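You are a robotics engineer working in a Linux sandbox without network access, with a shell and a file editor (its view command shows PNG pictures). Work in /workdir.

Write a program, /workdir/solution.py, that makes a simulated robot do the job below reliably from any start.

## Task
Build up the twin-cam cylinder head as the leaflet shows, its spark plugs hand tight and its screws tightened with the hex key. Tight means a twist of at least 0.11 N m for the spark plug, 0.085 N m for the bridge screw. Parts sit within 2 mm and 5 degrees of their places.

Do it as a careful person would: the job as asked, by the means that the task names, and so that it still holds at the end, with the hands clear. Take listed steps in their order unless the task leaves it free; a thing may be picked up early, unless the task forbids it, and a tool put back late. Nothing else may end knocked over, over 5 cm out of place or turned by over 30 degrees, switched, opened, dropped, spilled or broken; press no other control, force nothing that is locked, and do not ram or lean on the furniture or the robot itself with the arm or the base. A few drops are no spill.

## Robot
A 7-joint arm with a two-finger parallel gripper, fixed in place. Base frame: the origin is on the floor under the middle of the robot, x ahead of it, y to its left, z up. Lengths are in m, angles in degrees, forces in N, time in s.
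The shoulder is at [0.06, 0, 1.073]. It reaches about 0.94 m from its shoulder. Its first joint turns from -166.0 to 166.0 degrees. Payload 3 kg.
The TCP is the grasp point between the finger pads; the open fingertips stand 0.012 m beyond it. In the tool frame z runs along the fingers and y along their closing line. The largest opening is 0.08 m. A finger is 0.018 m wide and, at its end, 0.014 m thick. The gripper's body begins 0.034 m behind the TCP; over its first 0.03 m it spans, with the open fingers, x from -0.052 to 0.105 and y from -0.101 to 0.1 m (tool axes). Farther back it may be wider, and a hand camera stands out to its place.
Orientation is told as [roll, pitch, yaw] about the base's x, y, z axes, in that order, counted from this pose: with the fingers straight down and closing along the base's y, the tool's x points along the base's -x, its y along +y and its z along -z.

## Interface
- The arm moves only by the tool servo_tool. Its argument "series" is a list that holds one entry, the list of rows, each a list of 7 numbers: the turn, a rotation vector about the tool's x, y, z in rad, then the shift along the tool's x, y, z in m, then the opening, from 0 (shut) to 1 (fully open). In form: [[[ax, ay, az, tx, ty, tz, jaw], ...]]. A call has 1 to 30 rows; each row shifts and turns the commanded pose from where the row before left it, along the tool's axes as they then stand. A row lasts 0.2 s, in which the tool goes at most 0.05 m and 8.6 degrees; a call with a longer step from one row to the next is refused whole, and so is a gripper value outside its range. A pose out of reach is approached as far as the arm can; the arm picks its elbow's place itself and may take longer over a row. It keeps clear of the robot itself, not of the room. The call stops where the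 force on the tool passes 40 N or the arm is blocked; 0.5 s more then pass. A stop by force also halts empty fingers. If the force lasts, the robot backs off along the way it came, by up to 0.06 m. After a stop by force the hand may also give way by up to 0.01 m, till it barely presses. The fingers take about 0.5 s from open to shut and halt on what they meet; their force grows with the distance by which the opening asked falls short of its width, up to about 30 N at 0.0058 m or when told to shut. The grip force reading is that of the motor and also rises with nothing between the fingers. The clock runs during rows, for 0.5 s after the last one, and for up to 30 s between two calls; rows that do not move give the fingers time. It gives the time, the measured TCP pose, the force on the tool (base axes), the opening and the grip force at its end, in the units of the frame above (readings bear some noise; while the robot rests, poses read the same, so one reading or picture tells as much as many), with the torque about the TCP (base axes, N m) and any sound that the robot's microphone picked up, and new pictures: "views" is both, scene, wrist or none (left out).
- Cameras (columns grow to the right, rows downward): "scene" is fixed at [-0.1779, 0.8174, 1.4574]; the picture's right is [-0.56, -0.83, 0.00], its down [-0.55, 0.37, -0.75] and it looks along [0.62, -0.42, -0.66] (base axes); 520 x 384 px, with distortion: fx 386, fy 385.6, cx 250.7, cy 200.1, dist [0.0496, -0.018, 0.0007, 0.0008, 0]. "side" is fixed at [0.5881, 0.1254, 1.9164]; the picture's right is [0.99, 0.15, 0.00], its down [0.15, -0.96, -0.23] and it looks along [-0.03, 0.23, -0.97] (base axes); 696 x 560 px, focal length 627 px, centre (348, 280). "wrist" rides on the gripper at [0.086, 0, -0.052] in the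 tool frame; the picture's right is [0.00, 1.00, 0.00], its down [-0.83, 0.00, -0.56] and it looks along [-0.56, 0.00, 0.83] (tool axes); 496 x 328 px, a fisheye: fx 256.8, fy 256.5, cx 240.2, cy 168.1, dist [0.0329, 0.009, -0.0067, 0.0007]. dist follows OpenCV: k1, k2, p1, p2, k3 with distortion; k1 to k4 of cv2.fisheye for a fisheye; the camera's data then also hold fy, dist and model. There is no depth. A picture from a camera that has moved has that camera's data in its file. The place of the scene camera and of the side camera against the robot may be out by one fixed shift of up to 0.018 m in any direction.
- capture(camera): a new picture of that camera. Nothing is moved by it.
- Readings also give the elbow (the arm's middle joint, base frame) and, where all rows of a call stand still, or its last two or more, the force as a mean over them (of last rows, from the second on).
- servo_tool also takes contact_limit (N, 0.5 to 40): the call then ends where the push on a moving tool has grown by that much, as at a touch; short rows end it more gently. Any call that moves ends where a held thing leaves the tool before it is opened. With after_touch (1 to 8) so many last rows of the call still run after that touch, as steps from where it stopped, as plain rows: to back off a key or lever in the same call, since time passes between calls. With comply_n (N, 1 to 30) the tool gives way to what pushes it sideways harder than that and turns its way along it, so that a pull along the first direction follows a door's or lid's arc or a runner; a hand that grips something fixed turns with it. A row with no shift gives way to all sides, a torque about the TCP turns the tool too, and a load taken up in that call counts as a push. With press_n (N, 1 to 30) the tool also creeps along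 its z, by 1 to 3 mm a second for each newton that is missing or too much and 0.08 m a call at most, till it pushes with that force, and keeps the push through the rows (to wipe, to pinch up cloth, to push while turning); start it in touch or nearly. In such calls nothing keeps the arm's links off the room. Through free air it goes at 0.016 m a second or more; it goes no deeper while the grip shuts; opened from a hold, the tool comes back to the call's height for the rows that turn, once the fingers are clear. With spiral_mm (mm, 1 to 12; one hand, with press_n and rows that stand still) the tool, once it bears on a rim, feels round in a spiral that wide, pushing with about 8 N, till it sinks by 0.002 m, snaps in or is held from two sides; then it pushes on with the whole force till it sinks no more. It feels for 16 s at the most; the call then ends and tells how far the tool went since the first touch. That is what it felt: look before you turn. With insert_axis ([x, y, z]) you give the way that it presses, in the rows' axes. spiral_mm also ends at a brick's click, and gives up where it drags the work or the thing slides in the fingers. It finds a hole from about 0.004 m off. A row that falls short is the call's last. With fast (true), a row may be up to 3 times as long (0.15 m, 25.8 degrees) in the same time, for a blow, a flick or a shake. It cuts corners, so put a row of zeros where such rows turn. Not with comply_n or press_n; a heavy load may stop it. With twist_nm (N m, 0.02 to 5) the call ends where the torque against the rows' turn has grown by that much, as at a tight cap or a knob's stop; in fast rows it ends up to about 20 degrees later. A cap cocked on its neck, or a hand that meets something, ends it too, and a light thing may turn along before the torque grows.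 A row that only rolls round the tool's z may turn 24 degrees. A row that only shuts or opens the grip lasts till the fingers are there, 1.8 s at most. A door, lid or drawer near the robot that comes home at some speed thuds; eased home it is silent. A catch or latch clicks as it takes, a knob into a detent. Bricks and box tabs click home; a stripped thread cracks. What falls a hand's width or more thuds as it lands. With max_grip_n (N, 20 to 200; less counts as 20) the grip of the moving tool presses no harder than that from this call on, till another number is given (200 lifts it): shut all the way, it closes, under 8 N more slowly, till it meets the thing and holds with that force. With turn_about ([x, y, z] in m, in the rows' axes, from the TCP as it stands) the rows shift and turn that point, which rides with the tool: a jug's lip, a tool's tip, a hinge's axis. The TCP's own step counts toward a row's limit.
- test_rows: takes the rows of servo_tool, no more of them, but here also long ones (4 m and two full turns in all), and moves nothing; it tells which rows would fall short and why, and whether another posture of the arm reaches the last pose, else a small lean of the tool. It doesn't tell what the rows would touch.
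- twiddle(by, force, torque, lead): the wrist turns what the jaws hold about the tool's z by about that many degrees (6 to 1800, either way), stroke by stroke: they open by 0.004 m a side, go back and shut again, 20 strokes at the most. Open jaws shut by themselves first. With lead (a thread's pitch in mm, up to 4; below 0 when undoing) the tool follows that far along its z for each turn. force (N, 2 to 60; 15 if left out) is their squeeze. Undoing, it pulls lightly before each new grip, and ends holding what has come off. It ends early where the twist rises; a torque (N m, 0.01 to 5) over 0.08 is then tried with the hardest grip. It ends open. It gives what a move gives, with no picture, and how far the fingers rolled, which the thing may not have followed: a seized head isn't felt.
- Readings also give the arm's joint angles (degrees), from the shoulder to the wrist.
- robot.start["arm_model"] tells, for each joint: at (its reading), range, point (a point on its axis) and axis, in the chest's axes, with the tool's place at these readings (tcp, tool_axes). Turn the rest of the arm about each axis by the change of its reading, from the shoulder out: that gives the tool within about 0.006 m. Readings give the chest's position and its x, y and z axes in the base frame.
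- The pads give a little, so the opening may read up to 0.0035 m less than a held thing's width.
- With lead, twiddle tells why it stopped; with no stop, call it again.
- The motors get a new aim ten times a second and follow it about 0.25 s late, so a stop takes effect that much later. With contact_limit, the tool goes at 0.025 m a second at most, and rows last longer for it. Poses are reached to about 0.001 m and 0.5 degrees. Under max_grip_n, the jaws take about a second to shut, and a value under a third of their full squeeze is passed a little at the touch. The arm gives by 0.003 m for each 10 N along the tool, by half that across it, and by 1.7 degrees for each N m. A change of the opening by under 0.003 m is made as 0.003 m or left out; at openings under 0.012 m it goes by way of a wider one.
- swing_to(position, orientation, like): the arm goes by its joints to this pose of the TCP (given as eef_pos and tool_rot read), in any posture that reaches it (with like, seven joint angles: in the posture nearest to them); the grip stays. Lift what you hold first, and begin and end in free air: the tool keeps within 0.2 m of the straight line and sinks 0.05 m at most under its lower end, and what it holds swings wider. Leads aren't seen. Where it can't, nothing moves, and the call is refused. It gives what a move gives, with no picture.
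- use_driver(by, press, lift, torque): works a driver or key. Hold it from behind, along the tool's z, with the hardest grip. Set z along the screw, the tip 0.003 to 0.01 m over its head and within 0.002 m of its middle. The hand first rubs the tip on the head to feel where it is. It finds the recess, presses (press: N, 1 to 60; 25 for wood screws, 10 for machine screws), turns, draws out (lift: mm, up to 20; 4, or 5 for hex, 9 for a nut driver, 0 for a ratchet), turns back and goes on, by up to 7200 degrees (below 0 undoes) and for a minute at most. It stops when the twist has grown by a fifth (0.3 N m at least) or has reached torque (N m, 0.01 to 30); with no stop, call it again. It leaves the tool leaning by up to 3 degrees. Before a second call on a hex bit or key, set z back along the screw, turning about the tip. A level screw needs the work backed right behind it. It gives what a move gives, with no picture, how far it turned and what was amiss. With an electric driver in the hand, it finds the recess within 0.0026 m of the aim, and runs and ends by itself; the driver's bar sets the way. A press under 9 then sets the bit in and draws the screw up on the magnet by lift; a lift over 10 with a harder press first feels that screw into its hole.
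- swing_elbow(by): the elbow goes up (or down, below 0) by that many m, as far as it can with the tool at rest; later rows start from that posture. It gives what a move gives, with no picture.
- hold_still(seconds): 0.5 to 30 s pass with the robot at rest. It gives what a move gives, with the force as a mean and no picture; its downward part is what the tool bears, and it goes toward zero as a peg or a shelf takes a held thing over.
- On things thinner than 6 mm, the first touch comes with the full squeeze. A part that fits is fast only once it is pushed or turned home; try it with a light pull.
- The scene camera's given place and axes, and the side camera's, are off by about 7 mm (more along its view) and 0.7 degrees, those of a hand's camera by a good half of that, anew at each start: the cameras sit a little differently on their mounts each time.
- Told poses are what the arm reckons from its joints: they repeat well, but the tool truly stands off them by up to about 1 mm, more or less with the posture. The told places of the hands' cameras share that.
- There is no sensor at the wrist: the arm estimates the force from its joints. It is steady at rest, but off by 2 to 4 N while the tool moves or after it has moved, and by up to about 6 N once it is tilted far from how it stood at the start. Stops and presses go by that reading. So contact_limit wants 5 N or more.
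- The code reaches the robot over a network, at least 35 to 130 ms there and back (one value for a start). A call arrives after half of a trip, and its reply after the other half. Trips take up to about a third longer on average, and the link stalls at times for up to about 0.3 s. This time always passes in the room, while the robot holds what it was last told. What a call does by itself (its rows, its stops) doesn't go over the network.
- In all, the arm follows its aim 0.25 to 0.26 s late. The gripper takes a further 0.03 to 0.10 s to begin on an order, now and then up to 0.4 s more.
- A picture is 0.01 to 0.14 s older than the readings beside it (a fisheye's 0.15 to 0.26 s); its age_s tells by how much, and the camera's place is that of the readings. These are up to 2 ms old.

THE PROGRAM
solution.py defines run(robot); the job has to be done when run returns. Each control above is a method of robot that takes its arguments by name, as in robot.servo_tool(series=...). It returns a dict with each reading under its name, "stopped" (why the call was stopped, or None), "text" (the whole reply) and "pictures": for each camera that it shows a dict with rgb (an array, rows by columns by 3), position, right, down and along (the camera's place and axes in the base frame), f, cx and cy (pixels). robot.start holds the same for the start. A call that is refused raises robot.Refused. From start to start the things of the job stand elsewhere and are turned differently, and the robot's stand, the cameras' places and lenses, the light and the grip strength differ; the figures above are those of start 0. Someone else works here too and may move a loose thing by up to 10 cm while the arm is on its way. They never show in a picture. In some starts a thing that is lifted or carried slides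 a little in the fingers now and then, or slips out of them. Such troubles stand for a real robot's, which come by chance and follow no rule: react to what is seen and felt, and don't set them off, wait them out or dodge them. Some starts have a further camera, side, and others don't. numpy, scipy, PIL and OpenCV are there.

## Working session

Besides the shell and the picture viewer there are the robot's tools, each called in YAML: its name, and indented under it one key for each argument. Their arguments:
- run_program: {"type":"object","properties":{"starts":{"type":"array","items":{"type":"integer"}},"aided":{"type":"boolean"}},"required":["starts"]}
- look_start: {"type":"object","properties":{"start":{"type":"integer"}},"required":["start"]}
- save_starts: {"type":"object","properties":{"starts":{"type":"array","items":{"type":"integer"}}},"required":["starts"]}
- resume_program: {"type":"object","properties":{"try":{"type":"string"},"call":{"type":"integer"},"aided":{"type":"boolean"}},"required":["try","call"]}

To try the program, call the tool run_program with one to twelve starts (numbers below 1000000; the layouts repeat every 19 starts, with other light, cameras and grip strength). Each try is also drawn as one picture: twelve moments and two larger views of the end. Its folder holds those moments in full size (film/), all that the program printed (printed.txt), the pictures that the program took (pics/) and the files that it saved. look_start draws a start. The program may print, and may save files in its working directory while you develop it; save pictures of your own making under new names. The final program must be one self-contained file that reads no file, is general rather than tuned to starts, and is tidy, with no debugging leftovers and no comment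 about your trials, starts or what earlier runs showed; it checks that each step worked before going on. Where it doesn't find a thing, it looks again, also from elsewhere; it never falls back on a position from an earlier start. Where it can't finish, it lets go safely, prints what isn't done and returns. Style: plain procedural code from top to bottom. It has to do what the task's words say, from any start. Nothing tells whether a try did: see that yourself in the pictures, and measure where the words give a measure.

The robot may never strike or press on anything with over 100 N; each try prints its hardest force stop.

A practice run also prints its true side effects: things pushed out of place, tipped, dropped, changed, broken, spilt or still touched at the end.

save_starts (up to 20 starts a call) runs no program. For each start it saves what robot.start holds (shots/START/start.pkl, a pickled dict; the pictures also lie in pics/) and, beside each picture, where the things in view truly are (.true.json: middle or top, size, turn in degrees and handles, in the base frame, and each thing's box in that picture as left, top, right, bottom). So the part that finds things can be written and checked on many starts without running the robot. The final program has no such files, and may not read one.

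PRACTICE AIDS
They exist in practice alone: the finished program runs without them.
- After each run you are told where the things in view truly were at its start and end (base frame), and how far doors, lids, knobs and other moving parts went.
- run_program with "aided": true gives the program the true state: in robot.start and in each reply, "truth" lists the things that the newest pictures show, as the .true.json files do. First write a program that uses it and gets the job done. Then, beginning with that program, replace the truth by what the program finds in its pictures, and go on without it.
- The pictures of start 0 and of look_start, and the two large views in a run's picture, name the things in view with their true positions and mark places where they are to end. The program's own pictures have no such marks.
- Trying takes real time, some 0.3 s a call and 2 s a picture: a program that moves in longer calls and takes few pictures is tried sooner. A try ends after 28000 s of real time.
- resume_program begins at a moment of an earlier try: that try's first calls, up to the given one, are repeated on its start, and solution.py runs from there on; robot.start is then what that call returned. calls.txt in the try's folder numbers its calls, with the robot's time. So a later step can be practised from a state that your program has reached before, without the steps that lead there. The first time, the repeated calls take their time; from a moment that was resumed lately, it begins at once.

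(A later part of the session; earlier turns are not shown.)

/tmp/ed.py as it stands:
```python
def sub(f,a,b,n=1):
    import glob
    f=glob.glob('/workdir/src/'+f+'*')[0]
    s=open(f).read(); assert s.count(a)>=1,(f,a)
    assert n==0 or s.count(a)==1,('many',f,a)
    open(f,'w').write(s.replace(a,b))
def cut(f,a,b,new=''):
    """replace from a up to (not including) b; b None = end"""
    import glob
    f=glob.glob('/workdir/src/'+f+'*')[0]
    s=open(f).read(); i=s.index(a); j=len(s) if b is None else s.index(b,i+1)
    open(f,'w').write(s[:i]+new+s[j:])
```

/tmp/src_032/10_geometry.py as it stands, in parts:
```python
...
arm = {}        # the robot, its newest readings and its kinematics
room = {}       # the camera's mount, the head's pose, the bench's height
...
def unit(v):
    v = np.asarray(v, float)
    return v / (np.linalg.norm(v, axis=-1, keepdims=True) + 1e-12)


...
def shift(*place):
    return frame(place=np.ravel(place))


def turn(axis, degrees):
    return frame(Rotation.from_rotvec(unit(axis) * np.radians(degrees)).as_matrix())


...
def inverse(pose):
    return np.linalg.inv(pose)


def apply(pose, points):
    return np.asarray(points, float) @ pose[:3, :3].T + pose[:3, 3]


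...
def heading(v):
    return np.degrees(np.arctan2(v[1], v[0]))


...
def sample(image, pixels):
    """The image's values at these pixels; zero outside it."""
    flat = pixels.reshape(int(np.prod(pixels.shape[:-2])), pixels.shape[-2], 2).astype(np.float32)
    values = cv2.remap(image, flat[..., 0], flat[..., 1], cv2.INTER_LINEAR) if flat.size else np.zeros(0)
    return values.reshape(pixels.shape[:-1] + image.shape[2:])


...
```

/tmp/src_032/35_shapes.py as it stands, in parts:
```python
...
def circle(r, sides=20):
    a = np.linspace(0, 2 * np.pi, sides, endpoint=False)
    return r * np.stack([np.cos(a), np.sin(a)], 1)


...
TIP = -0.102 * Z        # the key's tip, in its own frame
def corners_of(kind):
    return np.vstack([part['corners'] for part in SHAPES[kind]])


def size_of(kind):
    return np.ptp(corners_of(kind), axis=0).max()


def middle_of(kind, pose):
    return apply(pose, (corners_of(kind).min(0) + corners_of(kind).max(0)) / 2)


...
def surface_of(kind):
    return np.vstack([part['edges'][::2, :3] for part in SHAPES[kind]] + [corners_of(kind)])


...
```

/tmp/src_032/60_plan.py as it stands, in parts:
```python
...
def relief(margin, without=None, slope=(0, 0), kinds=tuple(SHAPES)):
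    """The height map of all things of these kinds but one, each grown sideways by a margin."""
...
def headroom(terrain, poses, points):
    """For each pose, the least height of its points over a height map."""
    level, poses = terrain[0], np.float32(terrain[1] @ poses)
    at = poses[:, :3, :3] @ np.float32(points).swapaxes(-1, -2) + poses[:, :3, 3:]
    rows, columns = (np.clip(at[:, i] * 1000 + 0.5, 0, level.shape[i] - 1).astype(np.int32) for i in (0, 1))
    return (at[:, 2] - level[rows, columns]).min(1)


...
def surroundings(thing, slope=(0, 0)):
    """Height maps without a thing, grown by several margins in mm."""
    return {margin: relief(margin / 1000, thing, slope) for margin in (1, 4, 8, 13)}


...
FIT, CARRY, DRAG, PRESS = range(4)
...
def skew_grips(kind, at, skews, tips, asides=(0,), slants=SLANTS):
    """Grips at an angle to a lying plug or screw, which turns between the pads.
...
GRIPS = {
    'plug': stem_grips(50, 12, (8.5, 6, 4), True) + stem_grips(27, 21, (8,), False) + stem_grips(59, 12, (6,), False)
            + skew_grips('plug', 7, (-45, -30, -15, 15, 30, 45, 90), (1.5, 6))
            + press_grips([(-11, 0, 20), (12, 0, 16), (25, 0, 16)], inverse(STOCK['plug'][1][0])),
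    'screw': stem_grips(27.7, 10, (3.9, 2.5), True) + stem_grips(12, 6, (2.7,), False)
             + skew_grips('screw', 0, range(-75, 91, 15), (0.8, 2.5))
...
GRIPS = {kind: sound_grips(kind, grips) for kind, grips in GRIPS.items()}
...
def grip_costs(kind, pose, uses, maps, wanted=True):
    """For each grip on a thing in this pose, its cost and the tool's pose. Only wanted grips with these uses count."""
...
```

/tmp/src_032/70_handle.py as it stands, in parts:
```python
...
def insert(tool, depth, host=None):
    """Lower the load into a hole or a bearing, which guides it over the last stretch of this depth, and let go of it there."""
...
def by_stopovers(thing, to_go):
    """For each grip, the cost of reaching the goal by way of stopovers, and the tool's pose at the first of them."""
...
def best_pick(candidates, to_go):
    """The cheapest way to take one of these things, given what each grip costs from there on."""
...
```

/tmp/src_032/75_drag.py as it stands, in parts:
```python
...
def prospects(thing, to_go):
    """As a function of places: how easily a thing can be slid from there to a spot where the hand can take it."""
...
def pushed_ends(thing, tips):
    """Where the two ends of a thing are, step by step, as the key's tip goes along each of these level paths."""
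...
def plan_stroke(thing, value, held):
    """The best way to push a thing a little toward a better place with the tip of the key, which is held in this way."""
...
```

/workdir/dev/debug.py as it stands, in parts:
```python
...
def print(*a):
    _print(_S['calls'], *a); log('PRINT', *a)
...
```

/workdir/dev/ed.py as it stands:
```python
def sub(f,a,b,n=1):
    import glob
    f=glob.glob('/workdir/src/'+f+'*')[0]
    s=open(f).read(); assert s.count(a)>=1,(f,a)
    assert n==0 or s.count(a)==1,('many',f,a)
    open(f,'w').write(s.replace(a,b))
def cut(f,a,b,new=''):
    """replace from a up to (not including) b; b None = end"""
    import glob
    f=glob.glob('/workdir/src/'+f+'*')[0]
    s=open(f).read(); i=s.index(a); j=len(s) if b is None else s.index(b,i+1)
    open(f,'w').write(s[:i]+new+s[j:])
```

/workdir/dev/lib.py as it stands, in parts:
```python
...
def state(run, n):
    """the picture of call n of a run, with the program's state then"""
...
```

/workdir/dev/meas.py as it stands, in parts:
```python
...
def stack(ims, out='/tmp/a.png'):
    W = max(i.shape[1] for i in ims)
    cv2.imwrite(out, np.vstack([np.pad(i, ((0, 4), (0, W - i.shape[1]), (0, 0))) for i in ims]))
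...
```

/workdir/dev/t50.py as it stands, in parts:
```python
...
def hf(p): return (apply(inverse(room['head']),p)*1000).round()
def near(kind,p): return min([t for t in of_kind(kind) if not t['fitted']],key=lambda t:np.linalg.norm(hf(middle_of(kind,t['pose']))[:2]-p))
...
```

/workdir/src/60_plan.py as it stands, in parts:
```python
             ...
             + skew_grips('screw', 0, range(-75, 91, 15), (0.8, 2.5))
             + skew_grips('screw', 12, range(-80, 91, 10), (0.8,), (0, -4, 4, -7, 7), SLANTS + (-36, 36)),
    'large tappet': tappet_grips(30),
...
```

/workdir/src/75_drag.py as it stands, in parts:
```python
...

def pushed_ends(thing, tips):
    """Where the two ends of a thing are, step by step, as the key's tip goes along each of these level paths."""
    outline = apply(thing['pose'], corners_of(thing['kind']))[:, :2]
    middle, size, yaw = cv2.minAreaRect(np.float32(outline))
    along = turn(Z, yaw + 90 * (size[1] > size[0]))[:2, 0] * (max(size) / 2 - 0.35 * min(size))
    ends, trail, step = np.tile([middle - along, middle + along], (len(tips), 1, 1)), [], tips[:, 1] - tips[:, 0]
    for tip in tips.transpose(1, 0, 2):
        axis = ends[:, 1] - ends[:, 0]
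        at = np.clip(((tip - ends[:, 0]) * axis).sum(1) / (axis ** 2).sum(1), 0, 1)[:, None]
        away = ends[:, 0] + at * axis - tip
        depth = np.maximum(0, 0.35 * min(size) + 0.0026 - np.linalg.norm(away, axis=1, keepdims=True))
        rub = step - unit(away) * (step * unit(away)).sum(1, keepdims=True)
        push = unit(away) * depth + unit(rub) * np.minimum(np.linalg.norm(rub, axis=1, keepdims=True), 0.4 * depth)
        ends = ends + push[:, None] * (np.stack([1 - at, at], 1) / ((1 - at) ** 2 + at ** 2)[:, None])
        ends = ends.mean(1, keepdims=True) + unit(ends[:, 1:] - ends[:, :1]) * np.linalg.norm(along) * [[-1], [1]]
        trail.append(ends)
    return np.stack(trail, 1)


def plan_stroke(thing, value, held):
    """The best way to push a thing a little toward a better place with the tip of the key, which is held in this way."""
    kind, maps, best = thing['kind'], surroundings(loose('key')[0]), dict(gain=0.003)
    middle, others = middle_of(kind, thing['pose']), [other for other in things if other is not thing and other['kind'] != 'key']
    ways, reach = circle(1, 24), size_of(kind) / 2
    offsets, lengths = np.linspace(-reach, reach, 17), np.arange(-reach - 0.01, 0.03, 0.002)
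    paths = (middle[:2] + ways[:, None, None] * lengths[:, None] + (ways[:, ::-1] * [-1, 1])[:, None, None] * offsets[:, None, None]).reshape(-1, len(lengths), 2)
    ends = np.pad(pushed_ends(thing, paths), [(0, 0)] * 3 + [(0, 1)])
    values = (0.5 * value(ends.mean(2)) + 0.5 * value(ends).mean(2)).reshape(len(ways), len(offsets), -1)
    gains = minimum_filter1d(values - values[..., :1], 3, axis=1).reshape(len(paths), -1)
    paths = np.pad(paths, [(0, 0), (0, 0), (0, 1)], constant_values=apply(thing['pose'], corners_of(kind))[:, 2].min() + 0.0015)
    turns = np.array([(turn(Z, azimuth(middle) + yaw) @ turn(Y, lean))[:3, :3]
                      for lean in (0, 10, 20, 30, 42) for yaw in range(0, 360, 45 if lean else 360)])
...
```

```bash
cd /workdir; W=170 dev/lg 032_start98 440 660 'refit\|forget\|look_round\|recover\|best_pick -> {cost=inf' | head -150
```

```text
 441 1251 gauge -> 0 cam441 TRUE-me [-0.6 0.4 -0.5] tilt 0 me 0.2 held-nominal [0.7 0. 0.6]
 446 1259 lower -> 0.0001258 <87.9 0.5 38.7|-0.01 0 -1> off [-0.2 0.1 0.1]
 448 1262 press_home bridge<87.8 -0.2 22.6|0.01 0 1> <88.0 0.0 22.5|0 0 1>
 453 1272 lower -> 0.00348 <88.1 0.3 53.0|0 0 -1> off [ 0.3 -0.1 3.5]
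 454 1273 press_home -> 0.0004796 
 454 1273 install screw <-88.0 -64.0 20.7|0 0 1> 0.009 0.0108
 454 1273 best_pick -> {cost=2.895 thing=screw<126.9 -234.8 -79.3|-0.97 0.21 0.10> number=2 tool=<99.0 -228.7 -65.3|0.61 -0.13 -0.78> way=} 
 454 1273 approach screw<126.9 -234.8 -79.3|-0.97 0.21 0.10> <99.0 -228.7 -65.3|0.61 -0.13 -0.78> 0.017 
 459 1287 lower -> 0.0002216 <98.2 -228.3 -65.1|0.61 -0.13 -0.78> off [0.2 0.3 0.2]
 462 1291 find_again screw<126.4 -234.4 -79.3|-0.97 0.20 0.10>
 468 1309 FOUND screw<70.4 -207.7 -79.4|-0.94 0.32 0.10> TRUE-me [-0.9 -0.3 -0. ] tilt 84 me 84.0
 468 1309 PRINT Trying again: the fingers did not get hold of the screw
 468 1309 best_pick -> {cost=6.156 thing=screw<70.4 -207.7 -79.4|-0.94 0.32 0.10> number=4 tool=<43.8 -198.6 -65.2|0.46 -0.16 -0.87> way=} 
 468 1309 approach screw<70.4 -207.7 -79.4|-0.94 0.32 0.10> <43.8 -198.6 -65.2|0.46 -0.16 -0.87> 0.017 
 473 1320 lower -> -0.0002127 <43.2 -198.8 -65.4|0.46 -0.15 -0.88> off [-0.3 0.3 -0.2]
 474 1321 grasp -> None grip(use 0 w 10) n4 open 9.0
 475 1322 insert <-79.5 -71.1 59.1|-0.63 0.53 -0.57> 0.0108
 477 1327 gauge -> 0 cam477 TRUE-me [ 0.1 -0. -0.5] tilt 1 me 0.5 held-nominal [ 0.3 0. -0.1]
 482 1335 lower -> -0.0004206 <-79.8 -71.4 58.9|-0.63 0.52 -0.57> off [-0.3 0.2 -0.4]
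 485 1340 sits -> True 
 485 1340 install screw <-88.0 64.0 20.7|0 0 1> 0.009 0.0108
 485 1340 best_pick -> {cost=7.953 thing=screw<356.5 -14.1 -79.3|0.72 0.69 0.10> number=8 tool=<375.8 4.3 -68.4|0.08 0.07 -0.99> way=} 
 485 1340 approach screw<356.5 -14.1 -79.3|0.72 0.69 0.10> <375.8 4.3 -68.4|0.08 0.07 -0.99> 0.017 
 490 1369 lower -> -2.329e-05 <375.6 4.8 -68.4|0.07 0.07 -0.99> off [ 0.1 0.5 -0. ]
 491 1371 grasp -> None grip(use 1 w 10) n8 open 9.0
 495 1382 lower -> 0.0006487 <-380.2 -123.8 -67.2|0 0.10 -0.99> off [-0.1 0.2 0.6]
 497 1385 find_again screw<-380.2 -150.2 -78.1|0 0.99 0.10>
 504 1408 FOUND screw<-379.2 -151.1 -79.5|0.02 0.99 0.10> TRUE-me [290.1 71.8 115.1] tilt 0 me 84.0
 504 1408 best_pick -> {cost=2.895 thing=screw<-379.2 -151.1 -79.5|0.02 0.99 0.10> number=2 tool=<-378.7 -122.5 -65.3|-0.01 -0.63 -0.78> way=} 
 504 1408 approach screw<-379.2 -151.1 -79.5|0.02 0.99 0.10> <-378.7 -122.5 -65.3|-0.01 -0.63 -0.78> 0.017 
 509 1419 lower -> 0.0002084 <-378.7 -122.0 -65.1|-0.01 -0.63 -0.77> off [-0.1 0.5 0.2]
 510 1420 grasp -> None grip(use 0 w 10) n2 open 9.0
 511 1421 insert <-77.7 67.7 59.5|-0.66 -0.24 -0.71> 0.0108
 513 1428 gauge -> 0 cam513 TRUE-me [ -1.2 -128.2 -45.9] tilt 0 me 0.2 held-nominal [-0.4 0. 0.3]
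 517 1434 lower -> 6.625e-05 <-77.5 67.3 59.6|-0.66 -0.24 -0.71> off [-0.6 0.1 0.1]
 520 1438 sits -> True 
 520 1438 install screw <88.0 -64.0 20.7|0 0 1> 0.009 0.0108
 520 1438 best_pick -> {cost=9.953 thing=screw<166.4 121.6 -79.2|-0.67 -0.73 0.10> number=8 tool=<148.4 101.8 -68.4|-0.07 -0.08 -0.99> way=} 
 520 1438 approach screw<166.4 121.6 -79.2|-0.67 -0.73 0.10> <148.4 101.8 -68.4|-0.07 -0.08 -0.99> 0.017 
 525 1467 lower -> 0.0003887 <148.2 102.2 -68.0|-0.07 -0.07 -0.99> off [0.5 0.3 0.4]
 526 1468 grasp -> None grip(use 1 w 10) n8 open 9.0
 528 1475 * servo_tool <-378.3 -123.6 -35.4|0 0.11 -0.99> stopped in row 29: the held thing left the tool; the commanded pose is now the measured one
 528 1475 PRINT Trying again: the screw has slipped out of the fingers
 529 1477 find_again screw<-378.3 -150.0 -83.7|0 0.99 0.11>
 536 1499 FOUND screw<-361.8 -133.2 -79.5|-0.87 0.48 0.10> TRUE-me [286.4 61.8 115.1] tilt 0 me 84.0
 536 1499 best_pick -> {cost=2.895 thing=screw<-361.8 -133.2 -79.5|-0.87 0.48 0.10> number=2 tool=<-386.9 -119.5 -65.3|0.55 -0.30 -0.78> way=} 
 536 1499 approach screw<-361.8 -133.2 -79.5|-0.87 0.48 0.10> <-386.9 -119.5 -65.3|0.55 -0.30 -0.78> 0.017 
 541 1512 lower -> -0.0003016 <-387.8 -119.6 -65.6|0.56 -0.30 -0.77> off [-0.1 0.3 -0.3]
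 542 1513 grasp -> None grip(use 0 w 10) n2 open 9.0
 543 1514 insert <98.3 -67.7 59.5|-0.66 0.24 -0.71> 0.0108
 545 1520 gauge -> 0 cam545 TRUE-me [-176.8 1.6 -46.7] tilt 0 me 0.2 held-nominal [0.2 0. 0.1]
 549 1526 lower -> -5.364e-06 <98.5 -68.0 59.8|-0.66 0.24 -0.71> off [-0.4 -0.4 -0. ]
 552 1531 sits -> True 
 552 1531 install screw <88.0 64.0 20.7|0 0 1> 0.009 0.0108
 552 1531 best_pick -> {cost=16.65 thing=screw<133.9 19.7 -79.3|0.56 -0.82 0.10> number=817 tool=<148.1 8.2 -66.3|-0.48 -0.13 -0.87> way=} 
 552 1531 approach screw<133.9 19.7 -79.3|0.56 -0.82 0.10> <148.1 8.2 -66.3|-0.48 -0.13 -0.87> 0.039 
 557 1555 lower -> -0.0003039 <147.7 7.3 -66.6|-0.48 -0.13 -0.87> off [-0.6 0.6 -0.3]
 560 1559 find_again screw<134.0 19.4 -79.3|0.57 -0.82 0.10>
 566 1575 FOUND screw<125.4 32.1 -79.4|0 -0.99 0.10> TRUE-me [-0.2 -0. -0. ] tilt 84 me 84.0
 566 1575 PRINT Trying again: the fingers did not get hold of the screw
 566 1575 plan_drag -> {cost=inf} 
 566 1575 rake screw ..
 566 1575 plan_stroke -> {gain=0.003} 
 566 1575 plan_stroke -> {gain=0.003} 
 566 1575 plan_stroke -> {gain=0.003} 
 566 1575 plan_stroke -> {gain=0.003} 
 566 1575 find_again screw<125.4 32.1 -79.4|0 -0.99 0.10>
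 572 1618 FOUND screw<125.6 32.3 -79.4|0 -0.99 0.10> TRUE-me [-0.3 -0.2 -0. ] tilt 84 me 84.0
 572 1618 PRINT Trying again: the screw lies where neither the hand nor the key gets at it
 572 1618 plan_drag -> {cost=inf} 
 572 1618 rake screw ..
 572 1618 plan_stroke -> {gain=0.1023 thing=screw<125.6 32.3 -79.4|0 -0.99 0.10> tools=[<192.5 26.3 -0.9|-0.66 0.13 -0.74> <192.5 -11.7 -0.9|-0.66 0.13 -0.74>] step=<4.5 
 572 1618 best_pick -> {cost=0.04075 thing=key<398.6 81.9 31.1|0.01 -0.01 1> number=0 tool=<398.6 81.9 34.1|-0.01 0.01 -1> way=} 
 572 1618 approach key<398.6 81.9 31.1|0.01 -0.01 1> <398.6 81.9 34.1|-0.01 0.01 -1> 0.0235 
 578 1664 lower -> 0.0006755 <397.4 82.1 34.9|-0.01 0.01 -1> off [0. 0.3 0.7]
 579 1666 grasp -> None grip(use 0 w 16) n0 open 17.0
 580 1667 * servo_tool <397.3 82.1 77.7|-0.01 0.01 -1> stopped in row 4: the held thing left the tool; the commanded pose is now the measured one
 580 1667 PRINT Trying again: the arm did not get there: stopped in row 4: the held thing left the tool; the commanded pose is now the measured one
 581 1668 find_again key<397.6 82.2 -35.9|0.01 -0.01 1>
 587 1682 search -> None missing ['key']
 595 1698 FOUND key<398.0 81.8 30.7|0 0 1> 
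 595 1698 plan_drag -> {cost=inf} 
 595 1698 rake screw ..
 595 1698 plan_stroke -> {gain=0.1023 thing=screw<125.6 32.3 -79.4|0 -0.99 0.10> tools=[<192.5 26.3 -0.9|-0.66 0.13 -0.74> <192.5 -11.7 -0.9|-0.66 0.13 -0.74>] step=<4.5 
 595 1698 best_pick -> {cost=0.01073 thing=key<398.0 81.8 30.7|0 0 1> number=0 tool=<398.0 81.8 33.7|0 0 -1> way=} 
 595 1698 approach key<398.0 81.8 30.7|0 0 1> <398.0 81.8 33.7|0 0 -1> 0.0235 
 600 1738 lower -> -0.001143 <398.9 82.7 32.7|0 0 -1> off [ 0.7 -0.3 -1.1]
 601 1740 grasp -> None grip(use 0 w 16) n0 open 16.6
 604 1748 gauge -> 0.001106 cam604 held-nominal [-0.3 0.1 -2.5]
 604 1748 plan_stroke -> {gain=0.1023 thing=screw<125.6 32.3 -79.4|0 -0.99 0.10> tools=[<191.1 26.7 -2.9|-0.65 0.14 -0.75> <191.1 -11.3 -2.9|-0.65 0.14 -0.75>] step=<4.5 
 606 1777 lower -> 0.0001172 <191.2 26.0 -2.8|-0.65 0.14 -0.75> off [-0.6 -0.1 0.1]
 608 1782 find_again screw<131.2 26.0 -79.4|0 -0.99 0.10>
 614 1794 FOUND screw<122.1 -0.6 -79.4|0.10 -0.99 0.10> TRUE-me [-0.4 0.6 -0. ] tilt 84 me 84.0
 614 1794 plan_stroke -> {gain=0.003} 
 614 1794 put_aside
 614 1794 stow <398.7 82.2 33.2|0 0 -1>
 614 1794 insert <398.7 82.2 33.2|0 0 -1> 0.03 stand<398.7 82.2 -81.8|0 0 1>
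 617 1824 gauge -> 0.0002979 cam617 held-nominal [-0.4 -0.2 -2.4]
 624 1836 lower -> 0.0016 <397.6 81.7 32.6|0 -0.01 -1> off [-0.1 0.1 1.6]
 632 1855 plan_drag -> {cost=inf} 
 632 1855 rake screw ..
 632 1855 plan_stroke -> {gain=0.003} 
 632 1855 plan_stroke -> {gain=0.003} 
 632 1855 plan_stroke -> {gain=0.003} 
 632 1855 plan_stroke -> {gain=0.003} 
 632 1855 find_again screw<122.1 -0.6 -79.4|0.10 -0.99 0.10>
 638 1900 FOUND screw<121.9 -0.7 -79.4|0.10 -0.99 0.10> TRUE-me [-0.3 0.7 0. ] tilt 84 me 84.0
 638 1900 PRINT Trying again: the screw lies where neither the hand nor the key gets at it
 638 1900 plan_drag -> {cost=inf} 
 638 1900 rake screw ..
 638 1900 plan_stroke -> {gain=0.003} 
 638 1900 plan_stroke -> {gain=0.003} 
 638 1900 plan_stroke -> {gain=0.003} 
 638 1900 plan_stroke -> {gain=0.003} 
 638 1900 find_again screw<121.9 -0.7 -79.4|0.10 -0.99 0.10>
 644 1944 FOUND screw<122.0 -0.6 -79.4|0.11 -0.99 0.10> TRUE-me [-0.4 0.6 0. ] tilt 84 me 84.0
 644 1944 PRINT Trying again: the screw lies where neither the hand nor the key gets at it
 644 1944 plan_drag -> {cost=inf} 
 644 1944 rake screw ..
 644 1944 plan_stroke -> {gain=0.003} 
 644 1944 plan_stroke -> {gain=0.003} 
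 644 1944 plan_stroke -> {gain=0.003} 
 644 1944 plan_stroke -> {gain=0.003} 
 644 1944 find_again screw<122.0 -0.6 -79.4|0.11 -0.99 0.10>
 650 1988 FOUND screw<122.0 -0.4 -79.5|0.10 -0.99 0.10> TRUE-me [-0.4 0.3 0. ] tilt 84 me 84.0
 650 1988 PRINT Trying again: the screw lies where neither the hand nor the key gets at it
 650 1988 PRINT Stopped: a step failed again and again
 650 1988 return_key
 650 1988 best_pick -> {cost=2.511 thing=key<398.7 81.6 30.7|0 0 1> number=11 tool=<398.7 81.6 33.7|0 0 -1> way=} 
 650 1988 approach key<398.7 81.6 30.7|0 0 1> <398.7 81.6 33.7|0 0 -1> 0.08 
 655 2000 lower -> 0.001013 <398.9 81.6 34.9|0 0 -1> off [ 0.1 -0.3 1. ]
 656 2001 grasp -> None grip(use 1 w 74) n11 open 73.9
 657 2002 stow <398.1 81.9 33.4|0 0 -1>
 657 2002 insert <398.1 81.9 33.4|0 0 -1> 0.03 stand<398.1 81.8 -81.6|0 0 1>
 659 2006 gauge -> 0.0004768 cam659 held-nominal [ 0.3 -0.1 0.4]
```

```bash
cd /workdir; awk '($1>=456 && $1<=462)||($1>=554 && $1<=560)' runs/032_start98/all.txt | cut -c1-230; grep -h "did not get hold" runs/03[012]*/log.txt | wc -l;  grep "did not get hold" runs/03[012]*/log.txt | cut -c1-120; grep -h 'grasp -> None grip(use 1' runs/032*/log.txt | grep -v 'w 10)\|w 74\|w 16\|w 12\|w 30\|w 26\|w 18' | cut -c1-100
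```

```text
456 servo_tool 1281.3 <99.2 -228.9 -20.8|0.62 -0.13 -0.77> rot [-0.1 39.2 77.7] F [-2.3 -1.7  1.4] T [0.32, -0.1, 0.26] open 79.7 g 0.0 J [  8  15 -12 148 -61  42 -26] {'views': 'wrist'} 4 
457 servo_tool 1283.0 <99.2 -228.9 -20.8|0.62 -0.13 -0.77> rot [-0.1 39.2 77.7] F [-2.3 -1.7  1.5] T [0.33, -0.1, 0.27] open 17.0 g 0.1 J [  8  15 -12 148 -61  42 -26] {} 3 
458 servo_tool 1283.7 <98.7 -228.3 -26.3|0.61 -0.12 -0.78> rot [-0.5 38.8 77.9] F [-2.4 -2.1  0.3] T [0.16, -0.25, 0.26] open 17.0 g 0.1 J [  8  16 -12 148 -62  40 -24] {} 1 
459 servo_tool 1287.1 <98.2 -228.3 -65.1|0.61 -0.13 -0.78> rot [ 0.4 38.9 78.5] F [-2.8 -1.8  0.7] T [0.18, -0.04, 0.25] open 17.0 g 0.0 J [  8  24 -12 145 -65  37 -20] {'contact_limit': 6} 14 
460 servo_tool 1288.3 <98.2 -228.4 -65.0|0.61 -0.13 -0.78> rot [ 0.4 38.9 78.5] F [-2.9 -1.8  0.7] T [0.19, -0.06, 0.26] open 0.0 g 19.0 J [  8  24 -12 145 -65  37 -20] {} 3 
461 servo_tool 1289.9 <98.2 -228.4 -65.0|0.61 -0.13 -0.78> rot [ 0.4 38.9 78.5] F [-2.8 -1.9  0.7] T [0.19, -0.06, 0.26] open 17.0 g 0.1 J [  8  24 -12 145 -65  37 -20] {} 3 
462 servo_tool 1291.1 <98.4 -228.8 -24.2|0.61 -0.13 -0.78> rot [ 0.4 38.9 78.5] F [-2.7 -1.9  0.1] T [0.06, -0.09, 0.11] open 17.0 g 0.1 J [  8  16 -12 148 -61  41 -26] {} 3 
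554 servo_tool 1549.4 <147.9 8.3 -21.0|-0.49 -0.12 -0.86> rot [ -0.1 -30.2 104.5] F [ 1.  -1.7  1. ] T [0.22, 0.25, 0.13] open 80.0 g 0.0 J [  -9   46  -13   92   37   68 -146] {'views': 'wrist'} 2 
555 servo_tool 1550.8 <147.9 8.4 -20.8|-0.49 -0.12 -0.86> rot [ -0.2 -30.2 104.8] F [ 1.  -0.6  1.6] T [0.05, -0.04, 0.2] open 38.7 g 0.2 J [  -9   46  -13   92   37   68 -147] {} 3 
556 servo_tool 1551.6 <148.5 8.7 -28.0|-0.48 -0.13 -0.87> rot [  0.1 -29.7 104.7] F [ 3.  -0.7  0.5] T [-0.04, 0.37, 0.2] open 38.7 g 0.0 J [  -9   46  -13   91   37   67 -147] {} 1 
557 servo_tool 1555.0 <147.7 7.3 -66.6|-0.48 -0.13 -0.87> rot [  0.  -29.8 104.7] F [ 1.6 -0.2  0.5] T [0.01, 0.12, 0.36] open 38.7 g 0.1 J [ -10   51  -12   90   38   64 -148] {'contact_limit': 6} 14 
558 servo_tool 1556.4 <147.7 7.3 -66.7|-0.49 -0.13 -0.86> rot [  0.3 -30.2 104.6] F [ 3.6 -1.   0.1] T [0.08, 0.28, 0.3] open 0.0 g 19.6 J [ -10   51  -12   90   38   65 -148] {} 3 
559 servo_tool 1557.8 <147.8 7.3 -66.6|-0.49 -0.13 -0.86> rot [  0.3 -30.2 104.6] F [ 2.  -1.5  0.7] T [0.12, 0.21, 0.2] open 39.0 g 0.1 J [ -10   51  -12   90   38   65 -148] {} 3 
560 servo_tool 1558.9 <147.8 6.9 -26.3|-0.49 -0.13 -0.86> rot [  0.3 -30.2 104.6] F [ 2.5 -0.1 -0.2] T [0.15, 0.25, 0.14] open 39.0 g 0.0 J [ -10   46  -12   92   36   67 -146] {} 3 
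17
runs/030_start39/log.txt: 480  1339    PRINT Trying again: the fingers did not get hold of the screw
runs/030_start39/log.txt: 494  1378    PRINT Trying again: the fingers did not get hold of the screw
runs/030_start39/log.txt: 542  1499    PRINT Trying again: the fingers did not get hold of the screw
runs/030_start39/log.txt: 556  1540    PRINT Trying again: the fingers did not get hold of the screw
runs/030_start39/log.txt: 603  1668    PRINT Trying again: the fingers did not get hold of the screw
runs/030_start39/log.txt: 617  1709    PRINT Trying again: the fingers did not get hold of the screw
runs/030_start39/log.txt: 631  1748    PRINT Trying again: the fingers did not get hold of the screw
runs/030_start42/log.txt: 717  2066    PRINT Trying again: the fingers did not get hold of the screw
runs/030_start49/log.txt: 488  1372    PRINT Trying again: the fingers did not get hold of the screw
runs/031_start54/log.txt: 584  1637    PRINT Trying again: the fingers did not get hold of the screw
runs/031_start61/log.txt: 862  2474    PRINT Trying again: the fingers did not get hold of the screw
runs/031_start61/log.txt: 903  2604    PRINT Trying again: the fingers did not get hold of the screw
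runs/031_start61/log.txt: 952  2762    PRINT Trying again: the fingers did not get hold of the screw
runs/031_start61/log.txt:1011  2957    PRINT Trying again: the fingers did not get hold of the screw
runs/031_start61/log.txt:1052  3092    PRINT Trying again: the fingers did not get hold of the screw
runs/032_start98/log.txt: 468  1309    PRINT Trying again: the fingers did not get hold of the screw
runs/032_start98/log.txt: 566  1575    PRINT Trying again: the fingers did not get hold of the screw
  67   184      grasp -> None grip(use 1 w 76) n250 open 75.9
 111   406      grasp -> None grip(use 1 w 76) n250 open 75.7
 485  1342      grasp -> None grip(use 1 w 6) n42 open 3.5
 502  1400      grasp -> None grip(use 1 w 6) n43 open 3.5
 538  1502      grasp -> None grip(use 1 w 32) n228 open 30.1
  95   366      grasp -> None grip(use 1 w 21) n61 open 22.6
 711  2221      grasp -> None grip(use 1 w 32) n227 open 30.2
 594  1645      grasp -> None grip(use 1 w 32) n919 open 30.2
 669  1888      grasp -> None grip(use 1 w 31) n317 open 9.6
  92   358      grasp -> None grip(use 1 w 76) n257 open 75.9
 602  1654      grasp -> None grip(use 1 w 32) n232 open 30.1
 477  1328      grasp -> None grip(use 1 w 11) n520 open 8.9
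 104   389      grasp -> None grip(use 1 w 76) n268 open 75.7
 111   400      grasp -> None grip(use 1 w 76) n260 open 75.6
  82   329      grasp -> None grip(use 1 w 76) n249 open 75.7
 619  1795      grasp -> None grip(use 1 w 32) n903 open 30.2
  59   158      grasp -> None grip(use 1 w 21) n57 open 22.3
 102   377      grasp -> None grip(use 1 w 23) n166 open 10.8
 460  1265      grasp -> None grip(use 1 w 6) n38 open 3.3
 527  1449      grasp -> None grip(use 1 w 6) n43 open 3.2
 104   377      grasp -> None grip(use 1 w 76) n254 open 75.6
 573  1690      grasp -> None grip(use 1 w 11) n526 open 8.7
 737  2233      grasp -> None grip(use 1 w 32) n226 open 30.0
 104   403      grasp -> None grip(use 1 w 21) n58 open 22.7
 169   613      grasp -> None grip(use 1 w 76) n254 open 75.6
```

```bash
cd /workdir; W=170 dev/lg 032_start101 470 760 'refit\|forget\|look_round\|recover\|best_pick -> {cost=inf\|gauge ->\|lower ->\|sits\|plan_stroke -> {gain=0.003}' | head -90
```

```text
 474 1351 second_look -> False 
 474 1351 best_pick -> {cost=3.412 thing=screw<134.1 -224.1 -79.3|-0.99 0 0.10> number=2 tool=<105.6 -224.1 -65.3|0.63 0 -0.78> way=} 
 474 1351 approach screw<134.1 -224.1 -79.3|-0.99 0 0.10> <105.6 -224.1 -65.3|0.63 0 -0.78> 0.017 
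 480 1366 grasp -> None grip(use 0 w 10) n2 open 8.6
 481 1367 insert <-78.5 -69.5 59.5|-0.61 0.35 -0.71> 0.0108
 491 1385 install screw <-88.0 64.0 20.7|0 0 1> 0.009 0.0108
 497 1402 second_look -> False 
 497 1402 best_pick -> {cost=8.215 thing=screw<102.7 -195.6 -79.1|-0.37 0.92 0.10> number=6 tool=<92.5 -170.1 -65.9|0.09 -0.22 -0.97> way=} 
 497 1402 approach screw<102.7 -195.6 -79.1|-0.37 0.92 0.10> <92.5 -170.1 -65.9|0.09 -0.22 -0.97> 0.017 
 503 1432 grasp -> None grip(use 1 w 10) n6 open 8.9
 508 1444 find_again screw<-326.8 -131.4 -79.1|-0.50 -0.86 0.11>
 514 1462 FOUND screw<-327.1 -130.8 -79.5|-0.51 -0.85 0.10> TRUE-me [407.8 57.7 8.5] tilt 84 me 84.0
 514 1462 search -> None missing ['screw']
 522 1486 search -> None missing ['screw']
 522 1486 best_pick -> {cost=2.895 thing=screw<-327.1 -130.8 -79.5|-0.51 -0.85 0.10> number=2 tool=<-341.8 -155.3 -65.3|0.32 0.54 -0.78> way=} 
 522 1486 approach screw<-327.1 -130.8 -79.5|-0.51 -0.85 0.10> <-341.8 -155.3 -65.3|0.32 0.54 -0.78> 0.017 
 528 1504 grasp -> None grip(use 0 w 10) n2 open 8.6
 529 1506 insert <-77.7 67.7 59.5|-0.66 -0.24 -0.71> 0.0108
 538 1522 install screw <88.0 -64.0 20.7|0 0 1> 0.009 0.0108
 544 1540 second_look -> False 
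 544 1540 plan_drag -> {cost=inf} 
 544 1540 rake screw ..
 544 1540 plan_stroke -> {gain=0.6404 thing=screw<88.4 -83.8 -71.8|-0.97 -0.17 0.14> tools=[<51.2 -82.4 32.0|0 0 -1> <94.5 -107.4 32.0|0 0 -1>] step=<76.2 -625.6 -821.4|0
 544 1540 best_pick -> {cost=0.03476 thing=key<356.7 -32.4 30.9|0 0.01 1> number=0 tool=<356.6 -32.4 33.9|0 -0.01 -1> way=} 
 544 1540 approach key<356.7 -32.4 30.9|0 0.01 1> <356.6 -32.4 33.9|0 -0.01 -1> 0.0235 
 550 1580 grasp -> None grip(use 0 w 16) n0 open 16.8
 553 1587 plan_stroke -> {gain=0.6403 thing=screw<88.4 -83.8 -71.8|-0.97 -0.17 0.14> tools=[<51.5 -82.6 31.5|0.01 -0.01 -1> <94.8 -107.6 31.5|0.01 -0.01 -1>] step=<76.2 -
 557 1610 find_again screw<115.1 -99.3 -71.8|-0.97 -0.17 0.14>
 563 1628 FOUND screw<93.4 -84.6 -72.5|-0.98 -0.17 0.13> TRUE-me [-0.6 0.5 1.1] tilt 84 me 82.6
 563 1628 search -> None missing ['screw']
 571 1651 FOUND screw<372.1 156.9 -51.4|0 0 -1> TRUE-me [ -2.9 10.8 -10.7] tilt 84 me 180.0
 571 1651 put_aside
 571 1651 stow <239.7 -145.0 32.3|0 0 -1>
 571 1651 insert <239.7 -145.0 32.3|0 0 -1> 0.011 block<274.7 -145.0 -81.7|0 0 1>
 586 1714 plan_drag -> {cost=inf} 
 586 1714 plan_drag -> {thing=screw<372.1 156.9 -51.4|0 0 -1> grip=grip(use 1 w 6) tool=<360.4 153.8 -61.3|0.68 0.18 -0.71> step=<53.0 -625.7 -821.4|0 0 1> cost=inf} 
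 586 1714 rake screw ..
 586 1714 find_again screw<93.4 -84.6 -72.5|-0.98 -0.17 0.13>
 593 1767 FOUND screw<93.0 -84.8 -72.8|-0.98 -0.16 0.14> TRUE-me [-0.2 0.5 1.2] tilt 84 me 82.0
 593 1767 find_again screw<372.1 156.9 -51.4|0 0 -1>
 600 1793 FOUND screw<368.7 182.8 -79.4|0.05 -0.99 0.10> TRUE-me [-0.3 0.2 0.4] tilt 84 me 84.0
 600 1793 PRINT Trying again: the screw lies where neither the hand nor the key gets at it
 600 1793 best_pick -> {cost=4.156 thing=screw<368.7 182.8 -79.4|0.05 -0.99 0.10> number=5 tool=<370.2 154.7 -65.2|-0.03 0.48 -0.87> way=} 
 600 1793 approach screw<368.7 182.8 -79.4|0.05 -0.99 0.10> <370.2 154.7 -65.2|-0.03 0.48 -0.87> 0.017 
 606 1806 grasp -> None grip(use 0 w 10) n5 open 8.6
 607 1807 insert <78.4 -69.5 59.1|0.71 0.41 -0.57> 0.0108
 615 1822 install screw <88.0 64.0 20.7|0 0 1> 0.009 0.0108
 615 1822 plan_drag -> {cost=inf} 
 615 1822 rake screw ..
 615 1822 find_again screw<93.0 -84.8 -72.8|-0.98 -0.16 0.14>
 621 1869 FOUND screw<93.1 -84.7 -71.4|-0.98 -0.17 0.07> TRUE-me [-0.2 0.5 0.8] tilt 84 me 85.9
 621 1869 PRINT Trying again: the screw lies where neither the hand nor the key gets at it
 621 1869 plan_drag -> {cost=inf} 
 621 1869 rake screw ..
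 621 1869 plan_stroke -> {gain=0.0375 thing=screw<93.1 -84.7 -71.4|-0.98 -0.17 0.07> tools=[<58.8 -80.7 32.1|0 0 -1> <64.8 -91.1 32.1|0 0 -1>] step=<51.4 -613.0 -821.4|0 
 621 1869 best_pick -> {cost=0.02215 thing=key<240.1 -144.4 28.5|0.01 0 1> number=0 tool=<240.2 -144.4 31.5|-0.01 0 -1> way=} 
 621 1869 approach key<240.1 -144.4 28.5|0.01 0 1> <240.2 -144.4 31.5|-0.01 0 -1> 0.0235 
 627 1910 grasp -> None grip(use 0 w 16) n0 open 17.0
 630 1916 put_aside
 630 1916 stow <356.8 -32.2 33.1|0 0 -1>
 630 1916 insert <356.8 -32.2 33.1|0 0 -1> 0.03 stand<356.8 -32.2 -81.9|0 0 1>
 647 1977 plan_drag -> {cost=inf} 
 647 1977 rake screw ..
 647 1977 plan_stroke -> {gain=0.0375 thing=screw<93.1 -84.7 -71.4|-0.98 -0.17 0.07> tools=[<58.8 -80.7 32.1|0 0 -1> <64.8 -91.1 32.1|0 0 -1>] step=<51.4 -613.0 -821.4|0 
 647 1977 best_pick -> {cost=0.01473 thing=key<359.6 -29.6 30.6|0.01 0.04 1> number=0 tool=<359.7 -29.5 33.6|-0.01 -0.04 -1> way=} 
 647 1977 approach key<359.6 -29.6 30.6|0.01 0.04 1> <359.7 -29.5 33.6|-0.01 -0.04 -1> 0.0235 
 653 2018 grasp -> None grip(use 0 w 16) n0 open 17.0
 656 2025 plan_stroke -> {gain=0.03744 thing=screw<93.1 -84.7 -71.4|-0.98 -0.17 0.07> tools=[<58.9 -80.7 31.8|0.01 0 -1> <64.9 -91.1 31.8|0.01 0 -1>] step=<51.4 -613.0 -8
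 661 2056 find_again screw<95.0 -87.7 -71.4|-0.98 -0.17 0.07>
 667 2073 FOUND screw<93.8 -85.9 -72.1|-0.93 -0.33 0.16> TRUE-me [-0.3 -0.1 0.3] tilt 84 me 81.0
 667 2073 plan_stroke -> {gain=0.1617 thing=screw<93.8 -85.9 -72.1|-0.93 -0.33 0.16> tools=[<58.7 -113.0 30.2|0 0.16 -0.99> <108.7 -113.0 30.2|0 0.16 -0.99>] step=<82.8 -
 671 2103 find_again screw<127.1 -93.7 -72.1|-0.93 -0.33 0.16>
 677 2119 FOUND screw<101.6 -80.8 -71.1|-0.92 -0.39 0.09> TRUE-me [-0.6 -0.7 0.3] tilt 84 me 85.0
 677 2119 plan_stroke -> {gain=1.129 thing=screw<101.6 -80.8 -71.1|-0.92 -0.39 0.09> tools=[<141.9 -75.0 19.6|-0.49 0 -0.87> <141.9 -115.0 19.6|-0.49 0 -0.87>] step=<49.5
 682 2138 find_again screw<101.6 -115.2 -71.1|-0.92 -0.39 0.09>
 688 2156 FOUND screw<106.2 -119.0 -79.4|-0.99 0.05 0.10> TRUE-me [-0.5 0.3 0.3] tilt 84 me 84.0
 688 2156 best_pick -> {cost=14.86 thing=screw<106.2 -119.0 -79.4|-0.99 0.05 0.10> number=227 tool=<90.9 -119.0 -67.3|0.01 0.26 -0.97> way=} 
 688 2156 put_aside
 688 2156 stow <356.8 -32.5 33.2|0 0 -1>
 688 2156 insert <356.8 -32.5 33.2|0 0 -1> 0.03 stand<356.8 -32.6 -81.8|0 0 1>
 705 2194 best_pick -> {cost=16.36 thing=screw<106.2 -119.0 -79.4|-0.99 0.05 0.10> number=227 tool=<90.9 -119.0 -67.3|0.01 0.26 -0.97> way=} 
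 705 2194 approach screw<106.2 -119.0 -79.4|-0.99 0.05 0.10> <90.9 -119.0 -67.3|0.01 0.26 -0.97> 0.039 
 711 2221 grasp -> None grip(use 1 w 32) n227 open 30.2
 716 2233 find_again screw<-326.7 -131.5 -79.1|-0.50 -0.86 0.11>
 722 2250 FOUND screw<-325.5 -132.0 -79.5|-0.49 -0.87 0.10> TRUE-me [ 0.1 -0.2 0.4] tilt 84 me 84.0
 722 2250 best_pick -> {cost=2.895 thing=screw<-325.5 -132.0 -79.5|-0.49 -0.87 0.10> number=2 tool=<-339.6 -156.8 -65.3|0.31 0.55 -0.78> way=} 
 722 2250 approach screw<-325.5 -132.0 -79.5|-0.49 -0.87 0.10> <-339.6 -156.8 -65.3|0.31 0.55 -0.78> 0.017 
 728 2261 grasp -> None grip(use 0 w 10) n2 open 8.6
 729 2262 insert <96.4 57.0 59.5|-0.54 0.45 -0.71> 0.0108
 739 2281 tighten_screw screw<-88.0 -64.0 20.7|0 0 1> 135
```

```bash
cd /workdir; diff -r src /tmp/src_032 && echo same; cat dev/t50.py | head -30; cat dev/mk.py; ls runs/032_start98/cp_* | tr '\n' ' '
```

```text
same
from lib import *
import time
def cp(run,n):
    d='/workdir/runs/'+run; f=max((int(x.split('_')[-1][:-4]),x) for x in glob.glob(d+'/cp_*.pkl') if int(x.split('_')[-1][:-4])<=n)[1]
    a,r,t,_=pickle.load(open(f,'rb')); arm.update(a); room.clear(); room.update(r); things[:]=t; arm['failed']=[]; arm['blocked']=[]
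    if room['spread'].shape[1]==3:
        t0=pickle.load(open(min((int(x.split('_')[-1][:-4]),x) for x in glob.glob(d+'/cp_*.pkl') if int(x.split('_')[-1][:-4])>30)[1],'rb'))[2]
        room['spread']=apply(inverse(room['head']),[middle_of(x['kind'],x['pose']) for x in t0])[:,:2]
def hf(p): return (apply(inverse(room['head']),p)*1000).round()
def near(kind,p): return min([t for t in of_kind(kind) if not t['fitted']],key=lambda t:np.linalg.norm(hf(middle_of(kind,t['pose']))[:2]-p))
KG=[g for g in GRIPS['key'] if g['width']<0.02]
def sim(t,grips):
    kind=t['kind']
    for i in range(14):
        t0=time.time()
        c=best_pick([t],np.zeros(len(GRIPS[kind])))['cost']; m=hf(middle_of(kind,t['pose']))
        if c<14: print('  ok',m,round(c)); return
        d=plan_drag(t)
        if np.isfinite(d['gain']): print('  drag',m,round(c,0),round(d['gain'],2),d['grip']['use'],(room['head'][:3,:3].T@d['step'][:3,3]*1000).round(),round(time.time()-t0)); t['pose']=d['step']@t['pose']; continue
        for g in grips:
            held=inverse(g['pose']); p=plan_stroke(t,held)
            if 'tools' in p: break
        else: print('  STUCK',m,round(time.time()-t0)); return
        print('  stroke',m,round(p['gain'],2),'slant %.0f'%np.degrees(np.arcsin(held[0,2])),[hf(apply(e@held,TIP)).tolist() for e in p['tools']],(room['head'][:3,:3].T@(p['tools'][0]@held)[:3,2]).round(2),round(time.time()-t0),flush=True)
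        e=p['ends']; mid=middle_of(kind,t['pose'])
        t['pose']=p['step']@shift(mid)@turn(Z,heading(e[1,1]-e[1,0])-heading(e[0,1]-e[0,0]))@shift(-mid)@t['pose']
if __name__=='__main__':
  print([round(np.degrees(np.arcsin(inverse(g['pose'])[0,2]))) for g in KG])
  for run,ns,p in (('027_start0',(60,490),(102,123)),('027_start2',(60,736),(58,101)),('027_start2',(736,),(374,82)),('027_start25',(60,612),(72,-85))):
    for n in ns:
import sys, glob, pickle, base64, zlib, re
src = ''.join(open(f).read() for f in sorted(glob.glob('/workdir/src/[0-9]*.py')))
if len(sys.argv) > 1:
    src += '\n' + open('/workdir/dev/debug.py').read()
    for f in sys.argv[1:]:
        e = open(f).read()
        e = re.sub(r'LOAD\((.*?)\)', lambda m: 'unpack(%r)' % base64.b64encode(zlib.compress(open(m.group(1).strip('\'"'), 'rb').read())).decode(), e)
        src += '\n' + e
compile(src, 'solution.py', 'exec')
open('/workdir/solution.py', 'w').write(src.rstrip('\n') + '\n')
print(src.count('\n'), 'lines')
runs/032_start98/cp_0.pkl runs/032_start98/cp_131.pkl runs/032_start98/cp_132.pkl runs/032_start98/cp_140.pkl runs/032_start98/cp_157.pkl runs/032_start98/cp_163.pkl runs/032_start98/cp_17.pkl runs/032_start98/cp_180.pkl runs/032_start98/cp_187.pkl runs/032_start98/cp_216.pkl runs/032_start98/cp_222.pkl runs/032_start98/cp_239.pkl runs/032_start98/cp_247.pkl runs/032_start98/cp_264.pkl runs/032_start98/cp_270.pkl runs/032_start98/cp_288.pkl runs/032_start98/cp_296.pkl runs/032_start98/cp_312.pkl runs/032_start98/cp_318.pkl runs/032_start98/cp_335.pkl runs/032_start98/cp_341.pkl runs/032_start98/cp_374.pkl runs/032_start98/cp_382.pkl runs/032_start98/cp_398.pkl runs/032_start98/cp_406.pkl runs/032_start98/cp_425.pkl runs/032_start98/cp_432.pkl runs/032_start98/cp_448.pkl runs/032_start98/cp_454.pkl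 runs/032_start98/cp_484.pkl runs/032_start98/cp_485.pkl runs/032_start98/cp_519.pkl runs/032_start98/cp_520.pkl runs/032_start98/cp_55.pkl runs/032_start98/cp_551.pkl runs/032_start98/cp_552.pkl runs/032_start98/cp_650.pkl runs/032_start98/cp_673.pkl runs/032_start98/cp_681.pkl runs/032_start98/cp_690.pkl runs/032_start98/cp_75.pkl runs/032_start98/cp_76.pkl runs/032_start98/cp_84.pkl 
```

```bash
cd /workdir/dev; export OMP_NUM_THREADS=1 OPENBLAS_NUM_THREADS=1; cat > /tmp/e.py <<'EOF'
import sys; sys.path.insert(0,'/workdir/dev')
from ed import *
sub('60',"skew_grips('screw', 12, range(-80, 91, 10),","skew_grips('screw', 12, (*range(-50, 51, 10), -80, 80, 90),")
cut('75','def pushed_ends(','def plan_stroke(','''def pushed_ends(thing, tips):
    """Where the two ends of a thing are, step by step, as the key's tip goes along each of these level paths. They slide along walls."""
    outline = apply(thing['pose'], corners_of(thing['kind']))
    middle, size, yaw = cv2.minAreaRect(np.float32(outline[:, :2]))
    thick = 0.35 * min(size)
    along = turn(Z, yaw + 90 * (size[1] > size[0]))[:2, 0] * (max(size) / 2 - thick)
    level, to_map = relief(0, thing)
    gap = cv2.distanceTransform(np.uint8(level < outline[:, 2].min() - room['bench'] + 0.004), cv2.DIST_L2, 5)
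    rebounds = np.float32(np.dstack(np.gradient(gap)) @ to_map[:2, :2] * np.maximum(0, thick - gap / 1000)[..., None])
    ends, trail, step = np.tile([middle - along, middle + along], (len(tips), 1, 1)), [], tips[:, 1] - tips[:, 0]
    for tip in tips.transpose(1, 0, 2):
        axis = ends[:, 1] - ends[:, 0]
        at = np.clip(((tip - ends[:, 0]) * axis).sum(1) / (axis ** 2).sum(1), 0, 1)[:, None]
        away = ends[:, 0] + at * axis - tip
        depth = np.maximum(0, thick + 0.0026 - np.linalg.norm(away, axis=1, keepdims=True))
        rub = step - unit(away) * (step * unit(away)).sum(1, keepdims=True)
        push = unit(away) * depth + unit(rub) * np.minimum(np.linalg.norm(rub, axis=1, keepdims=True), 0.4 * depth)
        ends = ends + push[:, None] * (np.stack([1 - at, at], 1) / ((1 - at) ** 2 + at ** 2)[:, None])
        ends = ends + sample(rebounds, 1000 * (ends @ to_map[:2, :2].T + to_map[:2, 3])[..., ::-1])
        ends = ends.mean(1, keepdims=True) + unit(ends[:, 1:] - ends[:, :1]) * np.linalg.norm(along) * [[-1], [1]]
        trail.append(ends)
    return np.stack(trail, 1)


''')
sub('75',"ways, reach = circle(1, 24), size_of(kind) / 2","ways, reach = circle(1, 24) @ room['head'][:2, :2].T, size_of(kind) / 2")
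EOF
python3 /tmp/e.py; cat > t94.py <<'EOF'
from t50 import *
import lib
def rk(run,n,xy,kind='screw',maxn=10):
    state(run+'/',max(k for k in (int(f[-8:-4]) for f in glob.glob('/workdir/runs/%s/c[0-9]*.pkl'%run)) if k<=n)); arm.update(load=None,failed=[],blocked=[])
    t=near(kind,xy); to_go,_=grip_costs(kind,room['head']@shift(0.088,0.064,0.03),(FIT,),surroundings(None)); via,_=by_stopovers(t,to_go); to_go=np.minimum(via,to_go)-to_go.min()
    print(run,n)
    pe=lib.pushed_ends
    for i in range(maxn):
        t0=time.time(); c=best_pick([t],to_go)['cost']; m=hf(middle_of(kind,t['pose']))
        if c<18: print('  ok',m,round(c)); return
        v=prospects(t,to_go)
        for g in GRIPS['key'][:8:2]:
            held=inverse(g['pose']); p=plan_stroke(t,v,held)
            if 'tools' in p: break
        else: print('  STUCK',m,round(time.time()-t0)); return
        tips=[apply(e@held,TIP) for e in p['tools']]
        print('  stroke',m,(room['head'][:3,:3].T@t['pose'][:3,2]).round(2)[:2],round(p['gain'],2),[hf(e)[:2].tolist() for e in tips],(room['head'][:3,:3].T@(p['tools'][0]@held)[:3,2]).round(2),round(time.time()-t0),flush=True)
        e=pe(t,np.linspace(tips[0],tips[1],int(np.linalg.norm(tips[1]-tips[0])/0.002+1.5))[None,:,:2])[0]; mid=middle_of(kind,t['pose'])
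        t['pose']=shift(*e[-1].mean(0),mid[2])@turn(Z,heading(e[-1,1]-e[-1,0])-heading(e[0,1]-e[0,0]))@shift(-mid)@t['pose']
        if t['pose'][2,3]>room['bench']+0.006 and headroom(relief(0,t),shift(0,0,-0.009)@t['pose'][None],surface_of(kind))[0]>-0.002: t['pose']=shift(0,0,-0.009)@t['pose']
C=[('032_start98',572,(125,18)),('032_start98',638,(123,-15)),('032_start101',543,(73,-86)),('032_start95',500,(102,124)),('032_start97',560,(58,101)),('032_start103',560,(82,100))]
for i in sys.argv[1:]: rk(*C[int(i)])
EOF
(python3 t94.py 0 2 4 > /tmp/f1.txt 2>&1 &); python3 t94.py 1 3 5; sleep 30; cat /tmp/f1.txt
```

```text
032_start98 638
  stroke [124. -16. -78.] [ 0.1  -0.99] 0.03 [[124.0, 4.0], [134.0, -32.0]] [0.29 0.19 0.94] 21
  stroke [124. -21. -78.] [ 0.07 -0.99] 0.01 [[131.0, -4.0], [131.0, -4.0]] [ 0.17 -0.04  0.98] 21Traceback (most recent call last):
  File "/workdir/dev/t94.py", line 22, in <module>
    for i in sys.argv[1:]: rk(*C[int(i)])
                           ~~^^^^^^^^^^^^
  File "/workdir/dev/t94.py", line 18, in rk
    e=pe(t,np.linspace(tips[0],tips[1],int(np.linalg.norm(tips[1]-tips[0])/0.002+1.5))[None,:,:2])[0]; mid=middle_of(kind,t['pose'])
      ~~^^^^^^^^^^^^^^^^^^^^^^^^^^^^^^^^^^^^^^^^^^^^^^^^^^^^^^^^^^^^^^^^^^^^^^^^^^^^^^^^^^^^^^^^^^
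  File "/workdir/src/75_drag.py", line 107, in pushed_ends
    ends, trail, step = np.tile([middle - along, middle + along], (len(tips), 1, 1)), [], tips[:, 1] - tips[:, 0]
                                                                                          ~~~~^^^^^^
IndexError: index 1 is out of bounds for axis 1 with size 1
```

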